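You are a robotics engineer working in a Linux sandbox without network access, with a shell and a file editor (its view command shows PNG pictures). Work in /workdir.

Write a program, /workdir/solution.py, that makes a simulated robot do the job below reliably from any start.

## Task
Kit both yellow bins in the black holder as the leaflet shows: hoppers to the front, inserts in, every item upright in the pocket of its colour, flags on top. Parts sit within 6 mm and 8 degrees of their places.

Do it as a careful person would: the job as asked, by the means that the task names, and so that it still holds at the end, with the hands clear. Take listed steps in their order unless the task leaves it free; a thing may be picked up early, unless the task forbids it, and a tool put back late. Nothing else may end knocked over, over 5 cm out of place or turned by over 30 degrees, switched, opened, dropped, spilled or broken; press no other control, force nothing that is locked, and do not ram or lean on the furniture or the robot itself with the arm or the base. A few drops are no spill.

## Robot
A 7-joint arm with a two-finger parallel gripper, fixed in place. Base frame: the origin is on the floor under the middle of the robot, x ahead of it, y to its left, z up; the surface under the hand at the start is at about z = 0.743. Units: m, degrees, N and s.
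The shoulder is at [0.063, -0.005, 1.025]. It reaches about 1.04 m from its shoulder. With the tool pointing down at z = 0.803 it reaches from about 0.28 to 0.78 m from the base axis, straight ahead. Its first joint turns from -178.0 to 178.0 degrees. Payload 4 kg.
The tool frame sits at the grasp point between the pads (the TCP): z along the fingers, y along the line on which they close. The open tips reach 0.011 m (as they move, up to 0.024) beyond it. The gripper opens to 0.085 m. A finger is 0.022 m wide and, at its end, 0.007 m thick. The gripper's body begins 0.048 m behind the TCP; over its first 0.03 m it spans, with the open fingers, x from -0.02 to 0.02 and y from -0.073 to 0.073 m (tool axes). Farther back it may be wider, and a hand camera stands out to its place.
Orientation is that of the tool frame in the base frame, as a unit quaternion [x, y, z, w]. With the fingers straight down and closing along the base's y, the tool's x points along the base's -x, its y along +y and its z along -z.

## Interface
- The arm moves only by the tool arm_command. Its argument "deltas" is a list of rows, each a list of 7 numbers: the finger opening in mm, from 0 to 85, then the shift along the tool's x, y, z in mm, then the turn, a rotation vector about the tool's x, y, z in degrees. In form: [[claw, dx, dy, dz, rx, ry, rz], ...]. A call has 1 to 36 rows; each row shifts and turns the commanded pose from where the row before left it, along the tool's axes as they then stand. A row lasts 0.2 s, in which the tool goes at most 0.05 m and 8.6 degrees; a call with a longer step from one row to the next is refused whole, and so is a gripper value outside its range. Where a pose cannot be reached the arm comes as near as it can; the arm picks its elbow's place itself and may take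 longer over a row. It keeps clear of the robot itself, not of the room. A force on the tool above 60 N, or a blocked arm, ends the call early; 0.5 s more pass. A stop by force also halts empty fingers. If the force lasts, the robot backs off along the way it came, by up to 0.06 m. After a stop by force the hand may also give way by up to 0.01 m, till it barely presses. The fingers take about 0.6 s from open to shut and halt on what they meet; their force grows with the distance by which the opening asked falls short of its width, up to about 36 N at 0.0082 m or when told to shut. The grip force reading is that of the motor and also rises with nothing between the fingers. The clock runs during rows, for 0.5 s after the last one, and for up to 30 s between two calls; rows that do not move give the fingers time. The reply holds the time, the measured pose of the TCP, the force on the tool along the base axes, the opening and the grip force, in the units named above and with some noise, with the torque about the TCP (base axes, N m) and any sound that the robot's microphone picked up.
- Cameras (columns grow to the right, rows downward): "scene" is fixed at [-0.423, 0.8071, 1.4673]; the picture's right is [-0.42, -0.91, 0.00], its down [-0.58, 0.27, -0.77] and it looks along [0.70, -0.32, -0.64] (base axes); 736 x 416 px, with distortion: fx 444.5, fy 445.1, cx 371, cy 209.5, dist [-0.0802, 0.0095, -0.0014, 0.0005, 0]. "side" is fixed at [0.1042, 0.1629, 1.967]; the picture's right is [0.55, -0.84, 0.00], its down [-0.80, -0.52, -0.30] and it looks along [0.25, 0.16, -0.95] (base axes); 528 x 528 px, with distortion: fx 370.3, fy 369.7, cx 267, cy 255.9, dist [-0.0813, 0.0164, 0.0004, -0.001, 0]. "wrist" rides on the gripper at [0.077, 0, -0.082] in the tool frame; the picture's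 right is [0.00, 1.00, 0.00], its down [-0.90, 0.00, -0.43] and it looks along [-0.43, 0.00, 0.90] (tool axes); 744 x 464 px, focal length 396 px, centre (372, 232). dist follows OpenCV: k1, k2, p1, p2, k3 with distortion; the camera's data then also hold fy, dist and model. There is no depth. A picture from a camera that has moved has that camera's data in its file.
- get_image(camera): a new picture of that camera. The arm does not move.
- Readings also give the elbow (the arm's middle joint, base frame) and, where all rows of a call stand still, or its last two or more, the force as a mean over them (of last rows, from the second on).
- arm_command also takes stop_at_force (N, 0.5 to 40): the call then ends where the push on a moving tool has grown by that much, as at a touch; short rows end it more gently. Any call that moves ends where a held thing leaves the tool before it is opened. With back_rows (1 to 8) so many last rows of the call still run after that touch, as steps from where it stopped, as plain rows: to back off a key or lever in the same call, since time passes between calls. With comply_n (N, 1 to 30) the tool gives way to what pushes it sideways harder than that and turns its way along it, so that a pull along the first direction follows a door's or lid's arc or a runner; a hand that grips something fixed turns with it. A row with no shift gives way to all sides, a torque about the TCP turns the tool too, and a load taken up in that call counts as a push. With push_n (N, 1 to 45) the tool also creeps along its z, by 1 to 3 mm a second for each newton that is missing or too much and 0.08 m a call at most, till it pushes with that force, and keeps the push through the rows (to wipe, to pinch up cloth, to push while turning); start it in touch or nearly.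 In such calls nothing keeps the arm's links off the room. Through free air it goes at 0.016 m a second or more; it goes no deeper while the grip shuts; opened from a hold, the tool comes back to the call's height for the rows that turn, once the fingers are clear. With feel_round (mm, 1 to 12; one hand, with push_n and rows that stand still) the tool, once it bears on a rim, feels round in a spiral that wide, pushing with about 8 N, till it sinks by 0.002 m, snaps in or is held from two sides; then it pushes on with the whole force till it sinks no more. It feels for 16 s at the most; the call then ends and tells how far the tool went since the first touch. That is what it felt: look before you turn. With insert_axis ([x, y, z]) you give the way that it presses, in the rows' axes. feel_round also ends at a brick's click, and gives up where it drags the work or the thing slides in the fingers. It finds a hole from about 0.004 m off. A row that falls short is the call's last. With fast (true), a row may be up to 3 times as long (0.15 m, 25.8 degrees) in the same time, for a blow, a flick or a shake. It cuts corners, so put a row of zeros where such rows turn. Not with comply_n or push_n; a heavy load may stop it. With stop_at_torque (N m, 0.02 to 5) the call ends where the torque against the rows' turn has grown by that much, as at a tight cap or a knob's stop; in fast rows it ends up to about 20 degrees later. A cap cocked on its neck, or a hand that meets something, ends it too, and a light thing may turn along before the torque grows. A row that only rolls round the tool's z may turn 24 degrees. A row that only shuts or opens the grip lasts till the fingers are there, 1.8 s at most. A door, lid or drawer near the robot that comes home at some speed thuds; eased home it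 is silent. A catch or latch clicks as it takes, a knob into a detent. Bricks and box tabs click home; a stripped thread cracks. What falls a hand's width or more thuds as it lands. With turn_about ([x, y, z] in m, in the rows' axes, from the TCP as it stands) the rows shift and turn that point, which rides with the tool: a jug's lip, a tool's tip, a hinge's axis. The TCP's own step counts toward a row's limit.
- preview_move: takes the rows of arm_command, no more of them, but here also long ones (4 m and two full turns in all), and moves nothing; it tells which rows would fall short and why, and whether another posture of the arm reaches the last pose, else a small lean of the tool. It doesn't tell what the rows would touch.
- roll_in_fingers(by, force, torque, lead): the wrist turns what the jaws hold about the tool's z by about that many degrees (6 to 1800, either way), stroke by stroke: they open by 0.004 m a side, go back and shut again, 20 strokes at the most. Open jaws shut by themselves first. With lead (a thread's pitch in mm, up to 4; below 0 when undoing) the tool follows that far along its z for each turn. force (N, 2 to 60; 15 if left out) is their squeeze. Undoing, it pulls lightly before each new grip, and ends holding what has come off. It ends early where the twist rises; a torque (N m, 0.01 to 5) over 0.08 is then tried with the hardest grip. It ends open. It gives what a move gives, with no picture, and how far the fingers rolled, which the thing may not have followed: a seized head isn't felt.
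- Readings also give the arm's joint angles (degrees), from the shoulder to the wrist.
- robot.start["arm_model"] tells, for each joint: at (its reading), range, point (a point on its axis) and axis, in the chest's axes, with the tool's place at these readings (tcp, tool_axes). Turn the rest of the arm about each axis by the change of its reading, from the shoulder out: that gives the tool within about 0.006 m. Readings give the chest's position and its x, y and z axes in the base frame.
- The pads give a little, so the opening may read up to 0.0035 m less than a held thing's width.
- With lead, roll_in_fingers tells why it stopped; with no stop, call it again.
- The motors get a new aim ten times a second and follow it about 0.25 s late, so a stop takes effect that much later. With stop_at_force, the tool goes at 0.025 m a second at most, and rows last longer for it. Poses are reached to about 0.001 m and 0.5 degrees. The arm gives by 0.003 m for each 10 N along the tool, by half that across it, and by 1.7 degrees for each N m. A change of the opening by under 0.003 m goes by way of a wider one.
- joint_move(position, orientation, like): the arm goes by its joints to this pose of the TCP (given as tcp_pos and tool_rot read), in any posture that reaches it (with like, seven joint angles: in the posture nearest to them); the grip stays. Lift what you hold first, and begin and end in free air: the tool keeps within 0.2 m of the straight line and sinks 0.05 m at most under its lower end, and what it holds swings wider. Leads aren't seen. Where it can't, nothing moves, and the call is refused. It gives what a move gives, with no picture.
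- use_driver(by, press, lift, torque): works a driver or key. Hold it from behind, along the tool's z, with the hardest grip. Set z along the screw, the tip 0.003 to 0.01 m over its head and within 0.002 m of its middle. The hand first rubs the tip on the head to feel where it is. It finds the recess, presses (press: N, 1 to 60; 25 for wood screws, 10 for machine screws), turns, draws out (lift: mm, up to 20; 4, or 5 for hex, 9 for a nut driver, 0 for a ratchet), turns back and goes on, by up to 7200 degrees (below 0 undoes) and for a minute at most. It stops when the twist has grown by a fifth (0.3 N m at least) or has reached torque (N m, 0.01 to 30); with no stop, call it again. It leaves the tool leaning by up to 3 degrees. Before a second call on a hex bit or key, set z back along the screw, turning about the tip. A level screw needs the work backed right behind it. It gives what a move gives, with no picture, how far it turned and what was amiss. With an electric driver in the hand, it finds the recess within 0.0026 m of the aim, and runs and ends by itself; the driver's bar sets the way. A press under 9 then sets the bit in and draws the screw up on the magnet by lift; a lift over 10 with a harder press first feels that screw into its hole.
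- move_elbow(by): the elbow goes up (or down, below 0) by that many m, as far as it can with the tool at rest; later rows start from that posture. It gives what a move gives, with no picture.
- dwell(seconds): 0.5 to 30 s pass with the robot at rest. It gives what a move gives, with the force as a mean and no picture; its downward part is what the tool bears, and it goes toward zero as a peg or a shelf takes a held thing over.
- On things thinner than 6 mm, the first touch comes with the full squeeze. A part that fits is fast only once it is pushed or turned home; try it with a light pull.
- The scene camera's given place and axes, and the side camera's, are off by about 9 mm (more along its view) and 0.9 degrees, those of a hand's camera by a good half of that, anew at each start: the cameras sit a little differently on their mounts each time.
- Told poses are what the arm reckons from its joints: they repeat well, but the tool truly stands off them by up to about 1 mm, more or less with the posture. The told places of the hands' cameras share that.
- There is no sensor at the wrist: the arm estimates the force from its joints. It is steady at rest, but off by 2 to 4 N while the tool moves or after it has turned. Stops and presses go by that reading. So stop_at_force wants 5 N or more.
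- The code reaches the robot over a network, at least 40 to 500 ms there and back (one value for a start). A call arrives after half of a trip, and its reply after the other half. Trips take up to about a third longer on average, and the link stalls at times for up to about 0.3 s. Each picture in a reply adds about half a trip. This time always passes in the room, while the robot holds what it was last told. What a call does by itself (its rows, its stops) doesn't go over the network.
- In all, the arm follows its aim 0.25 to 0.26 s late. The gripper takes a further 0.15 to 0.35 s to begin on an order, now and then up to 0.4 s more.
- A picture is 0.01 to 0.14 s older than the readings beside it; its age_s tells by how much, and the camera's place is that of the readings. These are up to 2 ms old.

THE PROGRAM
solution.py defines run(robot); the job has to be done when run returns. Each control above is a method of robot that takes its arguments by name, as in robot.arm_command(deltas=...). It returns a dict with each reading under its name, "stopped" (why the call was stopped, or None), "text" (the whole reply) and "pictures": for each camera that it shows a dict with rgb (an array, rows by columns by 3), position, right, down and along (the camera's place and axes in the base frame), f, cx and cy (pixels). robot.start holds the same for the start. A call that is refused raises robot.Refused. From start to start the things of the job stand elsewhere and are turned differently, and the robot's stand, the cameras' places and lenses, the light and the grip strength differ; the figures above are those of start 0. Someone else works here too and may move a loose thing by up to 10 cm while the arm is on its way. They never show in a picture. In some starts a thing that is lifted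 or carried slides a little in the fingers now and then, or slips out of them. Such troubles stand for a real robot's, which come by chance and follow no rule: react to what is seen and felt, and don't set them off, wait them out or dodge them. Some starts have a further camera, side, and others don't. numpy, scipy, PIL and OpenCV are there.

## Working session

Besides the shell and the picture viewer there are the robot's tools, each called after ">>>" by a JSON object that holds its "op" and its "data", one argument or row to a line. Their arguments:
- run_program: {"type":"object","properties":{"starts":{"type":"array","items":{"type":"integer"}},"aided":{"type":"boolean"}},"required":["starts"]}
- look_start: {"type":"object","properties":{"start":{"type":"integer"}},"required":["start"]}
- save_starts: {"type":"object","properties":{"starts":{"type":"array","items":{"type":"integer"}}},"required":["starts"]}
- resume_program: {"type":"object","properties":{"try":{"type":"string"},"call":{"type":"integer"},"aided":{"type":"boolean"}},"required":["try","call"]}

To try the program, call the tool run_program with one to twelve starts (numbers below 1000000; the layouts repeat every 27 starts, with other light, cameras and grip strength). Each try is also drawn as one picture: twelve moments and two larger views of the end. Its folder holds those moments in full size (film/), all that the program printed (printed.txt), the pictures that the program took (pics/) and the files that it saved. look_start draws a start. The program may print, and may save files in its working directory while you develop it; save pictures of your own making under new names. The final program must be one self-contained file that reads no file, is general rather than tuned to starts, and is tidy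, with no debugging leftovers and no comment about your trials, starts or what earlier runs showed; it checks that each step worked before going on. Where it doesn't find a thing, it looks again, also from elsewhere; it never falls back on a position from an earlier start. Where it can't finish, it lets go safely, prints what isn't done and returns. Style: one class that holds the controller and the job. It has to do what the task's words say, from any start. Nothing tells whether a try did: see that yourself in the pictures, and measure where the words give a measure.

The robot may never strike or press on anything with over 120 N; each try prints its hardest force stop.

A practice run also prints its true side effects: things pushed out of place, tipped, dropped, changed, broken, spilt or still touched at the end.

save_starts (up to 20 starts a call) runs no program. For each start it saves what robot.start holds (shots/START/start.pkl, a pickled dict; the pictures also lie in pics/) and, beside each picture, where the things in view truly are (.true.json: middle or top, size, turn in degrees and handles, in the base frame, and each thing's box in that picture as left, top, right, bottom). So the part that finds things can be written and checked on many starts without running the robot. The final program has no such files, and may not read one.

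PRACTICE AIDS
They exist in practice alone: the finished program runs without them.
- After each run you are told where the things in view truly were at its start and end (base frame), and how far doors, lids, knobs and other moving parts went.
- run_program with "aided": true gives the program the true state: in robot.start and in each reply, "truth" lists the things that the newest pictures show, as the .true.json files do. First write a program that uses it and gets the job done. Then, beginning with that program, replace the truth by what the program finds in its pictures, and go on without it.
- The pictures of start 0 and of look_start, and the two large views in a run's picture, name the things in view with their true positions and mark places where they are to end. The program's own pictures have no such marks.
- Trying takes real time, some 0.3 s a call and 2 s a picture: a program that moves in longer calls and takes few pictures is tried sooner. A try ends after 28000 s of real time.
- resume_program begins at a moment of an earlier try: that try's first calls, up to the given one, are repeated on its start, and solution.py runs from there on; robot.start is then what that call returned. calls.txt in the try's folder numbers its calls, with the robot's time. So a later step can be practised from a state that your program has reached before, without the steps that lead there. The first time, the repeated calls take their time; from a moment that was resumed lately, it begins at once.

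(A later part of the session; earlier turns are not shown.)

>>> {"op": "run_program", "data": {
  "starts": [8,10,11,18,2,6],
  "aided": true
}}

```text
start 8: the program ran to its end; ended at 41 s after 24 calls; force stops 0; side effects: none; picture: runs/006_start8/film.png
truly, at the start (base frame, m): pocket insert middle [0.165, 0.548, 0.802], turned 52.0 degrees; kit bin middle [-0.031, 0.711, 0.803], turned 112.0 degrees; chain spray can middle [0.034, 0.488, 0.804], turned -152.0 degrees; grease cartridge middle [0.513, 0.125, 0.806], turned 19.0 degrees; threadlocker bottle middle [0.577, 0.037, 0.801], turned -59.0 degrees; oil bottle middle [0.054, 0.428, 0.801], turned -24.0 degrees; sensor carton middle [0.59, 0.312, 0.799], turned 19.0 degrees; fuse carton middle [0.342, 0.731, 0.799], turned -54.0 degrees; kit flag middle [0.333, 0.566, 0.767], turned -54.0 degrees; pocket insert middle [0.644, 0.139, 0.802], turned 43.0 degrees; kit bin middle [0.791, -0.033, 0.803], turned 124.0 degrees; safety pin carton middle [0.576, -0.08, 0.799], turned -42.0 degrees; shim carton middle [0.448, 0.55, 0.799], turned 85.0 degrees; floor anchor middle [0.459, 0.047, 0.811], turned -46.0 degrees; floor anchor middle [0.501, 0.005, 0.811], turned -43.0 degrees; resin cartridge middle [0.223, 0.243, 0.806], turned 160.0 degrees
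truly, at the end (base frame, m): pocket insert middle [0.165, 0.548, 0.802], turned 52.0 degrees; kit bin middle [-0.031, 0.711, 0.803], turned 112.0 degrees; chain spray can middle [0.034, 0.488, 0.804], turned -152.0 degrees; grease cartridge middle [0.513, 0.125, 0.806], turned 19.0 degrees; threadlocker bottle middle [0.577, 0.037, 0.801], turned -59.0 degrees; oil bottle middle [0.054, 0.428, 0.801], turned -24.0 degrees; sensor carton middle [0.59, 0.312, 0.799], turned 19.0 degrees; fuse carton middle [0.342, 0.731, 0.799], turned -54.0 degrees; kit flag middle [0.333, 0.566, 0.767], turned -54.0 degrees; pocket insert middle [0.644, 0.139, 0.802], turned 43.0 degrees; kit bin middle [0.791, -0.033, 0.803], turned 124.0 degrees; safety pin carton middle [0.576, -0.08, 0.799], turned -42.0 degrees; shim carton middle [0.448, 0.55, 0.799], turned 85.0 degrees; floor anchor middle [0.459, 0.047, 0.811], turned -46.0 degrees; floor anchor middle [0.501, 0.005, 0.811], turned -43.0 degrees; resin cartridge middle [0.223, 0.243, 0.806], turned 160.0 degrees
go 4.5 None [ 0.6 -0.  -0.5  0.2  0.2  0.1] [59  3  8 92  2 59 -7] 0
go 7.9 None [-1.3 -0.1  1.4 -0.2 -0.1  0.2] [100  36 -10  45  28  87 -61] 1
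go 10.8 None [ 0.5  0.6  0.3  0.1  0.1 -0.4] [ 65  -1 -13  96  15  64 -37] 0
go 13.7 None [-0.7 -0.2  0.8 -0.  -0.4  0.3] [ 40  -2  28  97 -14  64  37] 1
elbow 14.7 None [-0.4 -0.8  0.5 -0.  -0.2  0.2] [ 40  -2  28  97 -14  64  37] 1
go 17.6 None [-0.3  0.7  0.4  0.2  0.1  0.3] [ -1  38  36  46 -45  92  68] 10
elbow 19.0 None [0.1 0.3 0.1 0.1 0.  0.2] [ -4  37  28  46 -40  90  66] 5
go 22.7 None [-1.5  1.   0.8  0.   0.3 -0.2] [ 44  49  56  29 -20 100 -57] 22
elbow 24.7 None [-1.   1.3  0.7  0.1  0.2 -0.3] [ 44  49  55  28 -19 100 -57] 22
go 27.0 None [ 0.1 -0.3 -1.7  0.  -0.1  0.1] [ 54  46  49  28 -26 111 -73] 15
elbow 29.2 None [ 0.3 -0.8 -1.2 -0.  -0.1  0.2] [ 46  44  11  26   2 109 -82] 0
go 34.7 None [-0.2  0.  -0.  -0.1 -0.2  0.1] [ -6  42 -43  54 -12  89  87] 24
elbow 36.4 None [-0.5 -0.2 -0.3  0.2  0.1 -0.1] [  1  39 -25  55 -24  92  94] 9
go 39.5 None [ 0.3  0.1  1.   0.1 -0.  -0. ] [ 54  48 -22  25  -7 100  66] 5
elbow 40.5 None [-0.   0.8  0.9  0.1 -0.  -0. ] [ 54  48 -22  25  -7 100  66] 5

start 10: the program ran to its end; ended at 50 s after 25 calls; force stops 0; side effects: none; picture: runs/006_start10/film.png
truly, at the start (base frame, m): pocket insert middle [0.528, 0.236, 0.802], turned -4.0 degrees; kit bin middle [0.46, 0.439, 0.803], turned 86.0 degrees; chain spray can middle [0.327, -0.104, 0.804], turned -91.0 degrees; grease cartridge middle [0.446, -0.313, 0.806], turned 46.0 degrees; threadlocker bottle middle [0.383, -0.459, 0.801], turned -84.0 degrees; oil bottle middle [0.356, 0.116, 0.801], turned -96.0 degrees; sensor carton middle [0.445, -0.387, 0.799], turned -65.0 degrees; fuse carton middle [0.424, 0.247, 0.799], turned -45.0 degrees; kit flag middle [0.645, 0.112, 0.767], turned -97.0 degrees; pocket insert middle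 [0.556, -0.408, 0.802], turned -5.0 degrees; kit bin middle [0.556, -0.656, 0.803], turned -73.0 degrees; safety pin carton middle [0.369, -0.553, 0.799], turned -103.0 degrees; shim carton middle [0.392, 0.311, 0.799], turned 126.0 degrees; floor anchor middle [0.356, -0.329, 0.811], turned -71.0 degrees; floor anchor middle [0.377, -0.386, 0.811], turned -68.0 degrees; resin cartridge middle [0.422, 0.127, 0.806], turned -92.0 degrees
truly, at the end (base frame, m): pocket insert middle [0.528, 0.236, 0.802], turned -4.0 degrees; kit bin middle [0.46, 0.439, 0.803], turned 86.0 degrees; chain spray can middle [0.327, -0.104, 0.804], turned -91.0 degrees; grease cartridge middle [0.446, -0.313, 0.806], turned 46.0 degrees; threadlocker bottle middle [0.383, -0.459, 0.801], turned -84.0 degrees; oil bottle middle [0.356, 0.116, 0.801], turned -96.0 degrees; sensor carton middle [0.445, -0.387, 0.799], turned -65.0 degrees; fuse carton middle [0.424, 0.247, 0.799], turned -45.0 degrees; kit flag middle [0.645, 0.112, 0.767], turned -97.0 degrees; pocket insert middle [0.556, -0.408, 0.802], turned -5.0 degrees; kit bin middle [0.556, -0.656, 0.803], turned -73.0 degrees; safety pin carton middle [0.369, -0.553, 0.799], turned -103.0 degrees; shim carton middle [0.392, 0.311, 0.799], turned 126.0 degrees; floor anchor middle [0.356, -0.329, 0.811], turned -71.0 degrees; floor anchor middle [0.377, -0.386, 0.811], turned -68.0 degrees; resin cartridge middle [0.422, 0.127, 0.806], turned -92.0 degrees
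go 4.7 None [ 0.  -0.4 -0.5  0.1  0.4  0.1] [48  2  3 93  3 59 -7] 0
go 7.6 None [-0.2 -0.3  1.2 -0.4 -0.3 -0.2] [ 63  24  14  65  14  76 -52] 1
go 10.9 None [-1.1  0.7  0.9  0.4  0.2 -0. ] [ 49  -9  26 103  15  62 -27] 2
elbow 12.2 None [-0.9  0.2  1.   0.4  0.2 -0. ] [ 49  -9  26 103  15  62 -27] 2
go 15.7 None [ 0.   0.6 -1.3 -0.  -0.   0.2] [ 69 -22  91  91  12  66  24] 25
elbow 18.7 None [ 0.1  0.3 -1.4 -0.  -0.   0.2] [ 96  -6 141  90 -14  67  48] 1
go 22.3 None [ 1.1 -0.4 -0.3 -0.3  0.  -0.1] [108 -44 148  35   9  84  33] 7
elbow 23.9 None [ 1.1 -0.3 -0.8 -0.3 -0.1 -0.1] [110 -43 156  34   3  84  35] 3
go 27.2 None [-0.8 -0.  -0.4  0.1  0.   0.1] [152 -39 176  39  20  84 -44] 0
elbow 28.5 None [-0.3  0.3 -1.2  0.2 -0.   0. ] [152 -39 176  39  20  84 -44] -1
go 31.4 None [-0.2 -0.2  0.9  0.1  0.1  0. ] [160 -46 148  27  35 109 -82] 5
elbow 33.4 None [ 0.4 -0.4  0.2  0.1  0.1  0. ] [165 -45 168  26  20 108 -77] 0
go 39.5 None [-0.4 -0.5  0.9 -0.1  0.3  0. ] [119 -58 101  41  19 102  78] 68
elbow 43.2 None [-0.2 -0.4  0.8 -0.1  0.2  0.1] [119 -58 102  41  19 102  78] 66
go 47.0 None [ 0.1 -1.3  0.8  0.2 -0.3  0.1] [166 -51 108  37  29 100  60] 45
elbow 49.5 None [-0.2 -1.1  0.5  0.1 -0.2  0.1] [173 -43 147  36  -2  98  73] 8

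start 11: the program ran to its end; ended at 43 s after 24 calls; force stops 0; side effects: none; picture: runs/006_start11/film.png
truly, at the start (base frame, m): pocket insert middle [0.303, 0.501, 0.802], turned 48.0 degrees; kit bin middle [0.116, 0.611, 0.803], turned 130.0 degrees; chain spray can middle [0.58, 0.586, 0.804], turned -87.0 degrees; grease cartridge middle [0.513, 0.022, 0.806], turned 160.0 degrees; threadlocker bottle middle [0.68, -0.111, 0.801], turned -29.0 degrees; oil bottle middle [0.275, 0.381, 0.801], turned -78.0 degrees; sensor carton middle [0.688, 0.027, 0.799], turned -20.0 degrees; fuse carton middle [0.349, 0.698, 0.799], turned -55.0 degrees; kit flag middle [0.497, 0.526, 0.767], turned -35.0 degrees; pocket insert middle [0.774, 0.082, 0.802], turned 47.0 degrees; kit bin middle [1.002, -0.054, 0.803], turned 120.0 degrees; safety pin carton middle [0.761, -0.105, 0.799], turned -65.0 degrees; shim carton middle [0.564, 0.472, 0.799], turned 84.0 degrees; floor anchor middle [0.616, -0.009, 0.811], turned -47.0 degrees; floor anchor middle [0.658, -0.052, 0.811], turned -44.0 degrees; resin cartridge middle [0.199, 0.412, 0.806], turned 74.0 degrees
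truly, at the end (base frame, m): pocket insert middle [0.303, 0.501, 0.802], turned 48.0 degrees; kit bin middle [0.116, 0.611, 0.803], turned 130.0 degrees; chain spray can middle [0.58, 0.586, 0.804], turned -87.0 degrees; grease cartridge middle [0.513, 0.022, 0.806], turned 160.0 degrees; threadlocker bottle middle [0.68, -0.111, 0.801], turned -29.0 degrees; oil bottle middle [0.275, 0.381, 0.801], turned -78.0 degrees; sensor carton middle [0.688, 0.027, 0.799], turned -20.0 degrees; fuse carton middle [0.349, 0.698, 0.799], turned -55.0 degrees; kit flag middle [0.497, 0.526, 0.767], turned -35.0 degrees; pocket insert middle [0.774, 0.082, 0.802], turned 47.0 degrees; kit bin middle [1.002, -0.054, 0.803], turned 120.0 degrees; safety pin carton middle [0.761, -0.105, 0.799], turned -65.0 degrees; shim carton middle [0.564, 0.472, 0.799], turned 84.0 degrees; floor anchor middle [0.616, -0.009, 0.811], turned -47.0 degrees; floor anchor middle [0.658, -0.052, 0.811], turned -44.0 degrees; resin cartridge middle [0.199, 0.412, 0.806], turned 74.0 degrees
go 5.5 None [ 0.2 -0.7 -0.6  0.1  0.3  0.1] [-26   2 -32  94   2  59  -2] 1
elbow 6.6 None [ 0.2 -0.4 -0.8  0.1  0.3 -0. ] [-26   2 -32  94   2  59  -2] 1
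go 11.3 None [-0.1  0.3 -0.   0.  -0.2 -0. ] [ 61  34 -59  63  52  87 -66] 33
elbow 13.4 None [-0.3  0.2 -0.1  0.  -0.2 -0. ] [ 74  27 -29  64  34  78 -57] 8
go 16.2 None [-1.2  1.1  0.3  0.1 -0.   0.1] [ 30   1 -21  95   3  59  -8] 0
elbow 17.4 None [-0.3  0.4  0.6  0.1 -0.2  0.1] [ 31   1 -21  95   4  60  -8] 0
go 20.6 None [-0.8  0.9  0.2  0.1  0.5 -0.1] [  0  17  -1  76 -18  69  48] 0
go 23.4 None [-0.4  0.2 -0.1  0.1 -0.5 -0.1] [-18  38   4  48 -28  70  50] 0
go 26.6 None [ 0.6 -1.4 -0.3  0.   0.5  0.4] [ 52  49  74  49 -33  74 -28] 59
elbow 29.4 None [ 0.7 -1.5 -0.2 -0.   0.4  0.4] [ 36  39  21  48  13  70 -49] 3
go 32.1 None [ 0.   0.3 -0.3 -0.1 -0.  -0.1] [ 43  41  11  33   5  91 -39] 1
go 36.2 None [-0.2  0.3 -0.  -0.1  0.2  0. ] [-12  44 -40  51 -13  84  79] 20
elbow 38.0 None [ 0.   0.1  0.4 -0.   0.2  0.1] [ -4  40 -17  51 -29  87  87] 4
go 41.4 None [-0.4 -0.5  0.2  0.2  0.   0.2] [ 42  44 -17  32 -11  94  60] 4
elbow 42.5 None [-0.4 -0.6  0.1  0.2  0.1  0.1] [ 42  44 -17  32 -11  93  60] 3

start 18: the program ran to its end; ended at 43 s after 24 calls; force stops 0; side effects: none; picture: runs/006_start18/film.png
truly, at the start (base frame, m): pocket insert middle [0.216, 0.604, 0.802], turned 41.0 degrees; kit bin middle [0.023, 0.742, 0.803], turned 151.0 degrees; chain spray can middle [0.507, 0.512, 0.804], turned -74.0 degrees; grease cartridge middle [0.701, 0.285, 0.806], turned -136.0 degrees; threadlocker bottle middle [0.61, -0.014, 0.801], turned -63.0 degrees; oil bottle middle [0.139, 0.472, 0.801], turned -62.0 degrees; sensor carton middle [0.606, 0.069, 0.799], turned -49.0 degrees; fuse carton middle [0.412, 0.752, 0.799], turned 34.0 degrees; kit flag middle [0.352, 0.654, 0.767], turned -38.0 degrees; pocket insert middle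 [0.668, 0.172, 0.802], turned 41.0 degrees; kit bin middle [0.864, 0.017, 0.803], turned 118.0 degrees; safety pin carton middle [0.551, 0.131, 0.799], turned 3.0 degrees; shim carton middle [0.399, 0.599, 0.799], turned -6.0 degrees; floor anchor middle [0.502, 0.083, 0.811], turned -46.0 degrees; floor anchor middle [0.545, 0.041, 0.811], turned -43.0 degrees; resin cartridge middle [0.185, 0.415, 0.806], turned -3.0 degrees
truly, at the end (base frame, m): pocket insert middle [0.216, 0.604, 0.802], turned 41.0 degrees; kit bin middle [0.023, 0.742, 0.803], turned 151.0 degrees; chain spray can middle [0.507, 0.512, 0.804], turned -74.0 degrees; grease cartridge middle [0.701, 0.285, 0.806], turned -136.0 degrees; threadlocker bottle middle [0.61, -0.014, 0.801], turned -63.0 degrees; oil bottle middle [0.139, 0.472, 0.801], turned -62.0 degrees; sensor carton middle [0.606, 0.069, 0.799], turned -49.0 degrees; fuse carton middle [0.412, 0.752, 0.799], turned 34.0 degrees; kit flag middle [0.352, 0.654, 0.767], turned -38.0 degrees; pocket insert middle [0.668, 0.172, 0.802], turned 41.0 degrees; kit bin middle [0.864, 0.017, 0.803], turned 118.0 degrees; safety pin carton middle [0.551, 0.131, 0.799], turned 3.0 degrees; shim carton middle [0.399, 0.599, 0.799], turned -6.0 degrees; floor anchor middle [0.502, 0.083, 0.811], turned -46.0 degrees; floor anchor middle [0.545, 0.041, 0.811], turned -43.0 degrees; resin cartridge middle [0.185, 0.415, 0.806], turned -3.0 degrees
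go 4.8 None [-0.1 -0.3 -0.4  0.1  0.3 -0.1] [ 75  11 -30  85  13  61 -17] 2
elbow 6.0 None [-0.1 -0.2 -0.6  0.1  0.3 -0.2] [ 75  11 -30  85  13  61 -17] 2
go 9.0 None [-0.6  0.7  1.9 -0.5 -0.3  0.1] [ 96  45 -13  30  30  92 -55] 2
go 12.2 None [0.7 0.3 0.8 0.2 0.1 0. ] [ 62   7 -13  89  15  63 -34] 1
go 15.5 None [ 0.7  0.5 -0.3  0.   0.  -0. ] [ 27   6  12  90 -15  63  34] 0
go 18.8 None [-0.5 -0.9 -0.7  0.1 -0.1 -0.1] [ -4  42  18  35 -33  91  56] 1
elbow 20.0 None [-0.3 -1.2 -0.8  0.   0.  -0. ] [ -4  42  18  35 -33  91  56] 2
go 23.4 None [-0.1 -0.2  0.6 -0.1 -0.   0. ] [ 42  40  40  43 -17  80 -20] 12
elbow 24.9 None [ 0.3  0.1  0.1  0.  -0.   0.1] [ 38  39  31  43  -9  79 -23] 6
go 28.0 None [-0.2 -0.1  0.8 -0.1  0.1  0.1] [ 62  43  30  33  -6  94 -47] 4
elbow 29.7 None [ 0.6 -0.2  0.6 -0.   0.1 -0. ] [ 56  42  12  32   8  95 -52] 1
go 34.7 None [-0.3 -0.7  0.4 -0.2 -0.1  0.1] [  4  49 -37  39 -13  95  84] 17
elbow 37.0 None [-0.1 -0.7  0.5 -0.2 -0.2  0.2] [  4  49 -36  39 -14  95  84] 17
go 40.6 None [-0.5 -0.8 -2.3  0.3  0.2 -0.3] [ 56  40 -22  40   3  79  25] 6
elbow 42.4 None [-0.6 -0.8 -2.1  0.3  0.2 -0.3] [ 62  38  -3  41 -11  79  31] 0

start 2: the program ran to its end; ended at 22 s after 27 calls; force stops 0; side effects: none; picture: runs/006_start2/film.png
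truly, at the start (base frame, m): pocket insert middle [0.309, 0.467, 0.802], turned 45.0 degrees; kit bin middle [0.097, 0.611, 0.803], turned 122.0 degrees; chain spray can middle [0.64, 0.385, 0.804], turned -109.0 degrees; grease cartridge middle [0.577, 0.314, 0.806], turned 100.0 degrees; threadlocker bottle middle [0.663, -0.143, 0.801], turned -60.0 degrees; oil bottle middle [0.197, 0.331, 0.801], turned -44.0 degrees; sensor carton middle [0.629, -0.004, 0.799], turned -48.0 degrees; fuse carton middle [0.301, 0.31, 0.799], turned -170.0 degrees; kit flag middle [0.447, 0.561, 0.767], turned -23.0 degrees; pocket insert middle [0.736, 0.028, 0.802], turned 40.0 degrees; kit bin middle [0.878, -0.171, 0.803], turned 151.0 degrees; safety pin carton middle [0.718, -0.129, 0.799], turned -43.0 degrees; shim carton middle [0.264, 0.377, 0.799], turned 54.0 degrees; floor anchor middle [0.563, -0.038, 0.811], turned -54.0 degrees; floor anchor middle [0.599, -0.085, 0.811], turned -51.0 degrees; resin cartridge middle [0.233, 0.252, 0.806], turned 10.0 degrees
truly, at the end (base frame, m): pocket insert middle [0.309, 0.467, 0.802], turned 45.0 degrees; kit bin middle [0.097, 0.611, 0.803], turned 122.0 degrees; chain spray can middle [0.64, 0.385, 0.804], turned -109.0 degrees; grease cartridge middle [0.577, 0.314, 0.806], turned 100.0 degrees; threadlocker bottle middle [0.663, -0.143, 0.801], turned -60.0 degrees; oil bottle middle [0.197, 0.331, 0.801], turned -44.0 degrees; sensor carton middle [0.629, -0.004, 0.799], turned -48.0 degrees; fuse carton middle [0.301, 0.31, 0.799], turned -170.0 degrees; kit flag middle [0.447, 0.561, 0.767], turned -23.0 degrees; pocket insert middle [0.736, 0.028, 0.802], turned 40.0 degrees; kit bin middle [0.878, -0.171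, 0.803], turned 151.0 degrees; safety pin carton middle [0.718, -0.129, 0.799], turned -43.0 degrees; shim carton middle [0.264, 0.377, 0.799], turned 54.0 degrees; floor anchor middle [0.563, -0.038, 0.811], turned -54.0 degrees; floor anchor middle [0.599, -0.085, 0.811], turned -51.0 degrees; resin cartridge middle [0.233, 0.252, 0.806], turned 10.0 degrees
go 2.1 None [-57.7  -1.4  36.7 -35.2 -10.  125.1] [135 -56  70  82  56 118 176] 162
elbow 3.1 None [-58.   -1.2  36.2 -35.3  -9.8 125.2] [134 -56  70  82  56 118 175] 162
go 4.4 None [-1.754e+02  6.351e+02 -1.820e+01 -4.790e+01 -4.000e-01  1.706e+02] [135 -56  69  84  55 117 176] 164
elbow 5.4 None [-1.754e+02  6.351e+02 -1.810e+01 -4.780e+01 -6.000e-01  1.706e+02] [135 -56  69  84  55 117 176] 164
go 6.6 None [-148.1  322.3   -4.6  -47.5   -0.6  170. ] [135 -56  69  84  55 117 176] 164
elbow 7.7 None [-148.1  322.4   -4.7  -47.6   -0.8  170. ] [135 -56  69  84  55 117 176] 164
go 8.9 None [-1.479e+02 -1.850e+01 -4.400e+00 -4.730e+01 -1.000e-01  1.695e+02] [135 -56  68  85  55 117 176] 164
elbow 9.9 None [-1.475e+02 -1.840e+01 -4.200e+00 -4.730e+01 -1.000e-01  1.695e+02] [135 -56  68  85  55 117 176] 164
go 11.1 None [-190.  -241.7  -74.2  -54.9   -7.5  146.5] [135 -56  68  85  56 117 175] 168
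elbow 12.1 None [-189.7 -241.7  -74.3  -54.9   -7.5  146.5] [135 -56  68  85  56 117 175] 168
go 13.4 None [-68.4 335.4  10.8 -29.9 -22.7  80.9] [136 -56  68  85  56 117 176] 168
elbow 14.4 None [-68.5 335.4  10.8 -29.9 -22.7  80.9] [136 -56  68  85  56 117 176] 168
go 15.6 None [ 2.000e-01  3.638e+02  6.490e+01 -2.350e+01 -9.100e+00  1.026e+02] [136 -56  68  85  56 117 176] 167
elbow 16.7 None [ 2.000e-01  3.639e+02  6.500e+01 -2.350e+01 -9.100e+00  1.026e+02] [136 -56  68  85  56 117 176] 168
go 17.9 None [-174.9 -159.1  -95.3   53.7  -17.1 -125. ] [136 -56  68  85  56 117 176] 168
elbow 19.0 None [-174.9 -159.1  -95.4   53.7  -17.1 -125. ] [136 -56  68  85  56 117 176] 168
go 20.2 None [-401.1 -331.6 -119.8   26.6  -15.1  -92.7] [136 -56  68  86  56 117 176] 168
elbow 21.2 None [-401.3 -331.6 -119.6   26.6  -15.1  -92.7] [136 -56  68  86  56 117 176] 168

start 6: the program ran to its end; ended at 31 s after 22 calls; force stops 0; side effects: none; picture: runs/006_start6/film.png
truly, at the start (base frame, m): pocket insert middle [0.202, 0.644, 0.802], turned 45.0 degrees; kit bin middle [0.052, 0.835, 0.803], turned 118.0 degrees; chain spray can middle [0.184, 0.498, 0.804], turned -178.0 degrees; grease cartridge middle [0.275, 0.262, 0.806], turned 142.0 degrees; threadlocker bottle middle [0.552, 0.025, 0.801], turned -71.0 degrees; oil bottle middle [0.103, 0.501, 0.801], turned -53.0 degrees; sensor carton middle [0.582, 0.135, 0.799], turned -51.0 degrees; fuse carton middle [0.341, 0.767, 0.799], turned -65.0 degrees; kit flag middle [0.315, 0.682, 0.767], turned -46.0 degrees; pocket insert middle [0.644, 0.203, 0.802], turned 45.0 degrees; kit bin middle [0.811, 0.047, 0.803], turned -30.0 degrees; safety pin carton middle [0.597, 0.07, 0.799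], turned 35.0 degrees; shim carton middle [0.119, 0.565, 0.799], turned -22.0 degrees; floor anchor middle [0.49, 0.143, 0.811], turned -60.0 degrees; floor anchor middle [0.521, 0.091, 0.811], turned -57.0 degrees; resin cartridge middle [0.381, 0.623, 0.806], turned 92.0 degrees
truly, at the end (base frame, m): pocket insert middle [0.202, 0.644, 0.802], turned 45.0 degrees; kit bin middle [0.052, 0.835, 0.803], turned 118.0 degrees; chain spray can middle [0.184, 0.498, 0.804], turned -178.0 degrees; grease cartridge middle [0.275, 0.262, 0.806], turned 142.0 degrees; threadlocker bottle middle [0.552, 0.025, 0.801], turned -71.0 degrees; oil bottle middle [0.103, 0.501, 0.801], turned -53.0 degrees; sensor carton middle [0.582, 0.135, 0.799], turned -51.0 degrees; fuse carton middle [0.341, 0.767, 0.799], turned -65.0 degrees; kit flag middle [0.315, 0.682, 0.767], turned -46.0 degrees; pocket insert middle [0.644, 0.203, 0.802], turned 45.0 degrees; kit bin middle [0.811, 0.047, 0.803], turned -30.0 degrees; safety pin carton middle [0.597, 0.07, 0.799], turned 35.0 degrees; shim carton middle [0.119, 0.565, 0.799], turned -22.0 degrees; floor anchor middle [0.49, 0.143, 0.811], turned -60.0 degrees; floor anchor middle [0.521, 0.091, 0.811], turned -57.0 degrees; resin cartridge middle [0.381, 0.623, 0.806], turned 92.0 degrees
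go 3.8 None [ 0.   0.  -0.6  0.4  0.1 -0.1] [86  6 12 89  2 60 -8] 0
go 6.6 None [ 0.5  0.3  2.4 -0.6  0.1  0.1] [ 98  44   3  31  11  84 -30] 0
go 8.9 None [-0.8  0.9 -0.1  0.4 -0.1  0.3] [ 84  10   8  85  12  64 -35] 1
go 11.4 None [ 2.  -0.6 -1.1 -0.3 -0.2 -0.5] [ 49   5  28  91 -13  62  28] 0
elbow 12.2 None [ 2.6 -0.7 -1.1 -0.4 -0.2 -0.5] [ 49   5  28  91 -13  62  27] 0
go 14.7 None [-1.8  0.6  1.3  0.3  0.1  0. ] [  6  38  33  45 -42  89  60] 8
elbow 15.9 None [-1.3  0.3  0.8  0.2  0.1  0. ] [  3  37  24  44 -36  87  58] 4
go 18.4 None [ 0.7 -0.3  0.6 -0.1  0.1  0. ] [ 47  41  44  42 -18  81 -22] 16
elbow 20.4 None [ 0.8  0.1  0.5 -0.1  0.1  0. ] [ 36  38  12  42   6  80 -33] 1
go 22.8 None [ 0.7 -0.7 -0.2  0.1 -0.1  0.2] [ 56  40   6  35   8  89 -36] 0
go 26.3 None [ 0.   0.1 -0.2  0.1  0.  -0.1] [  7  48 -39  41 -12  92  81] 19
elbow 27.9 None [ 0.2  0.1 -0.4  0.1 -0.   0. ] [ 13  45 -17  41 -28  94  88] 4
go 30.5 None [-0.1 -0.6  0.7 -0.  -0.2  0. ] [66 44 -3 30 -9 84 27] 1
```

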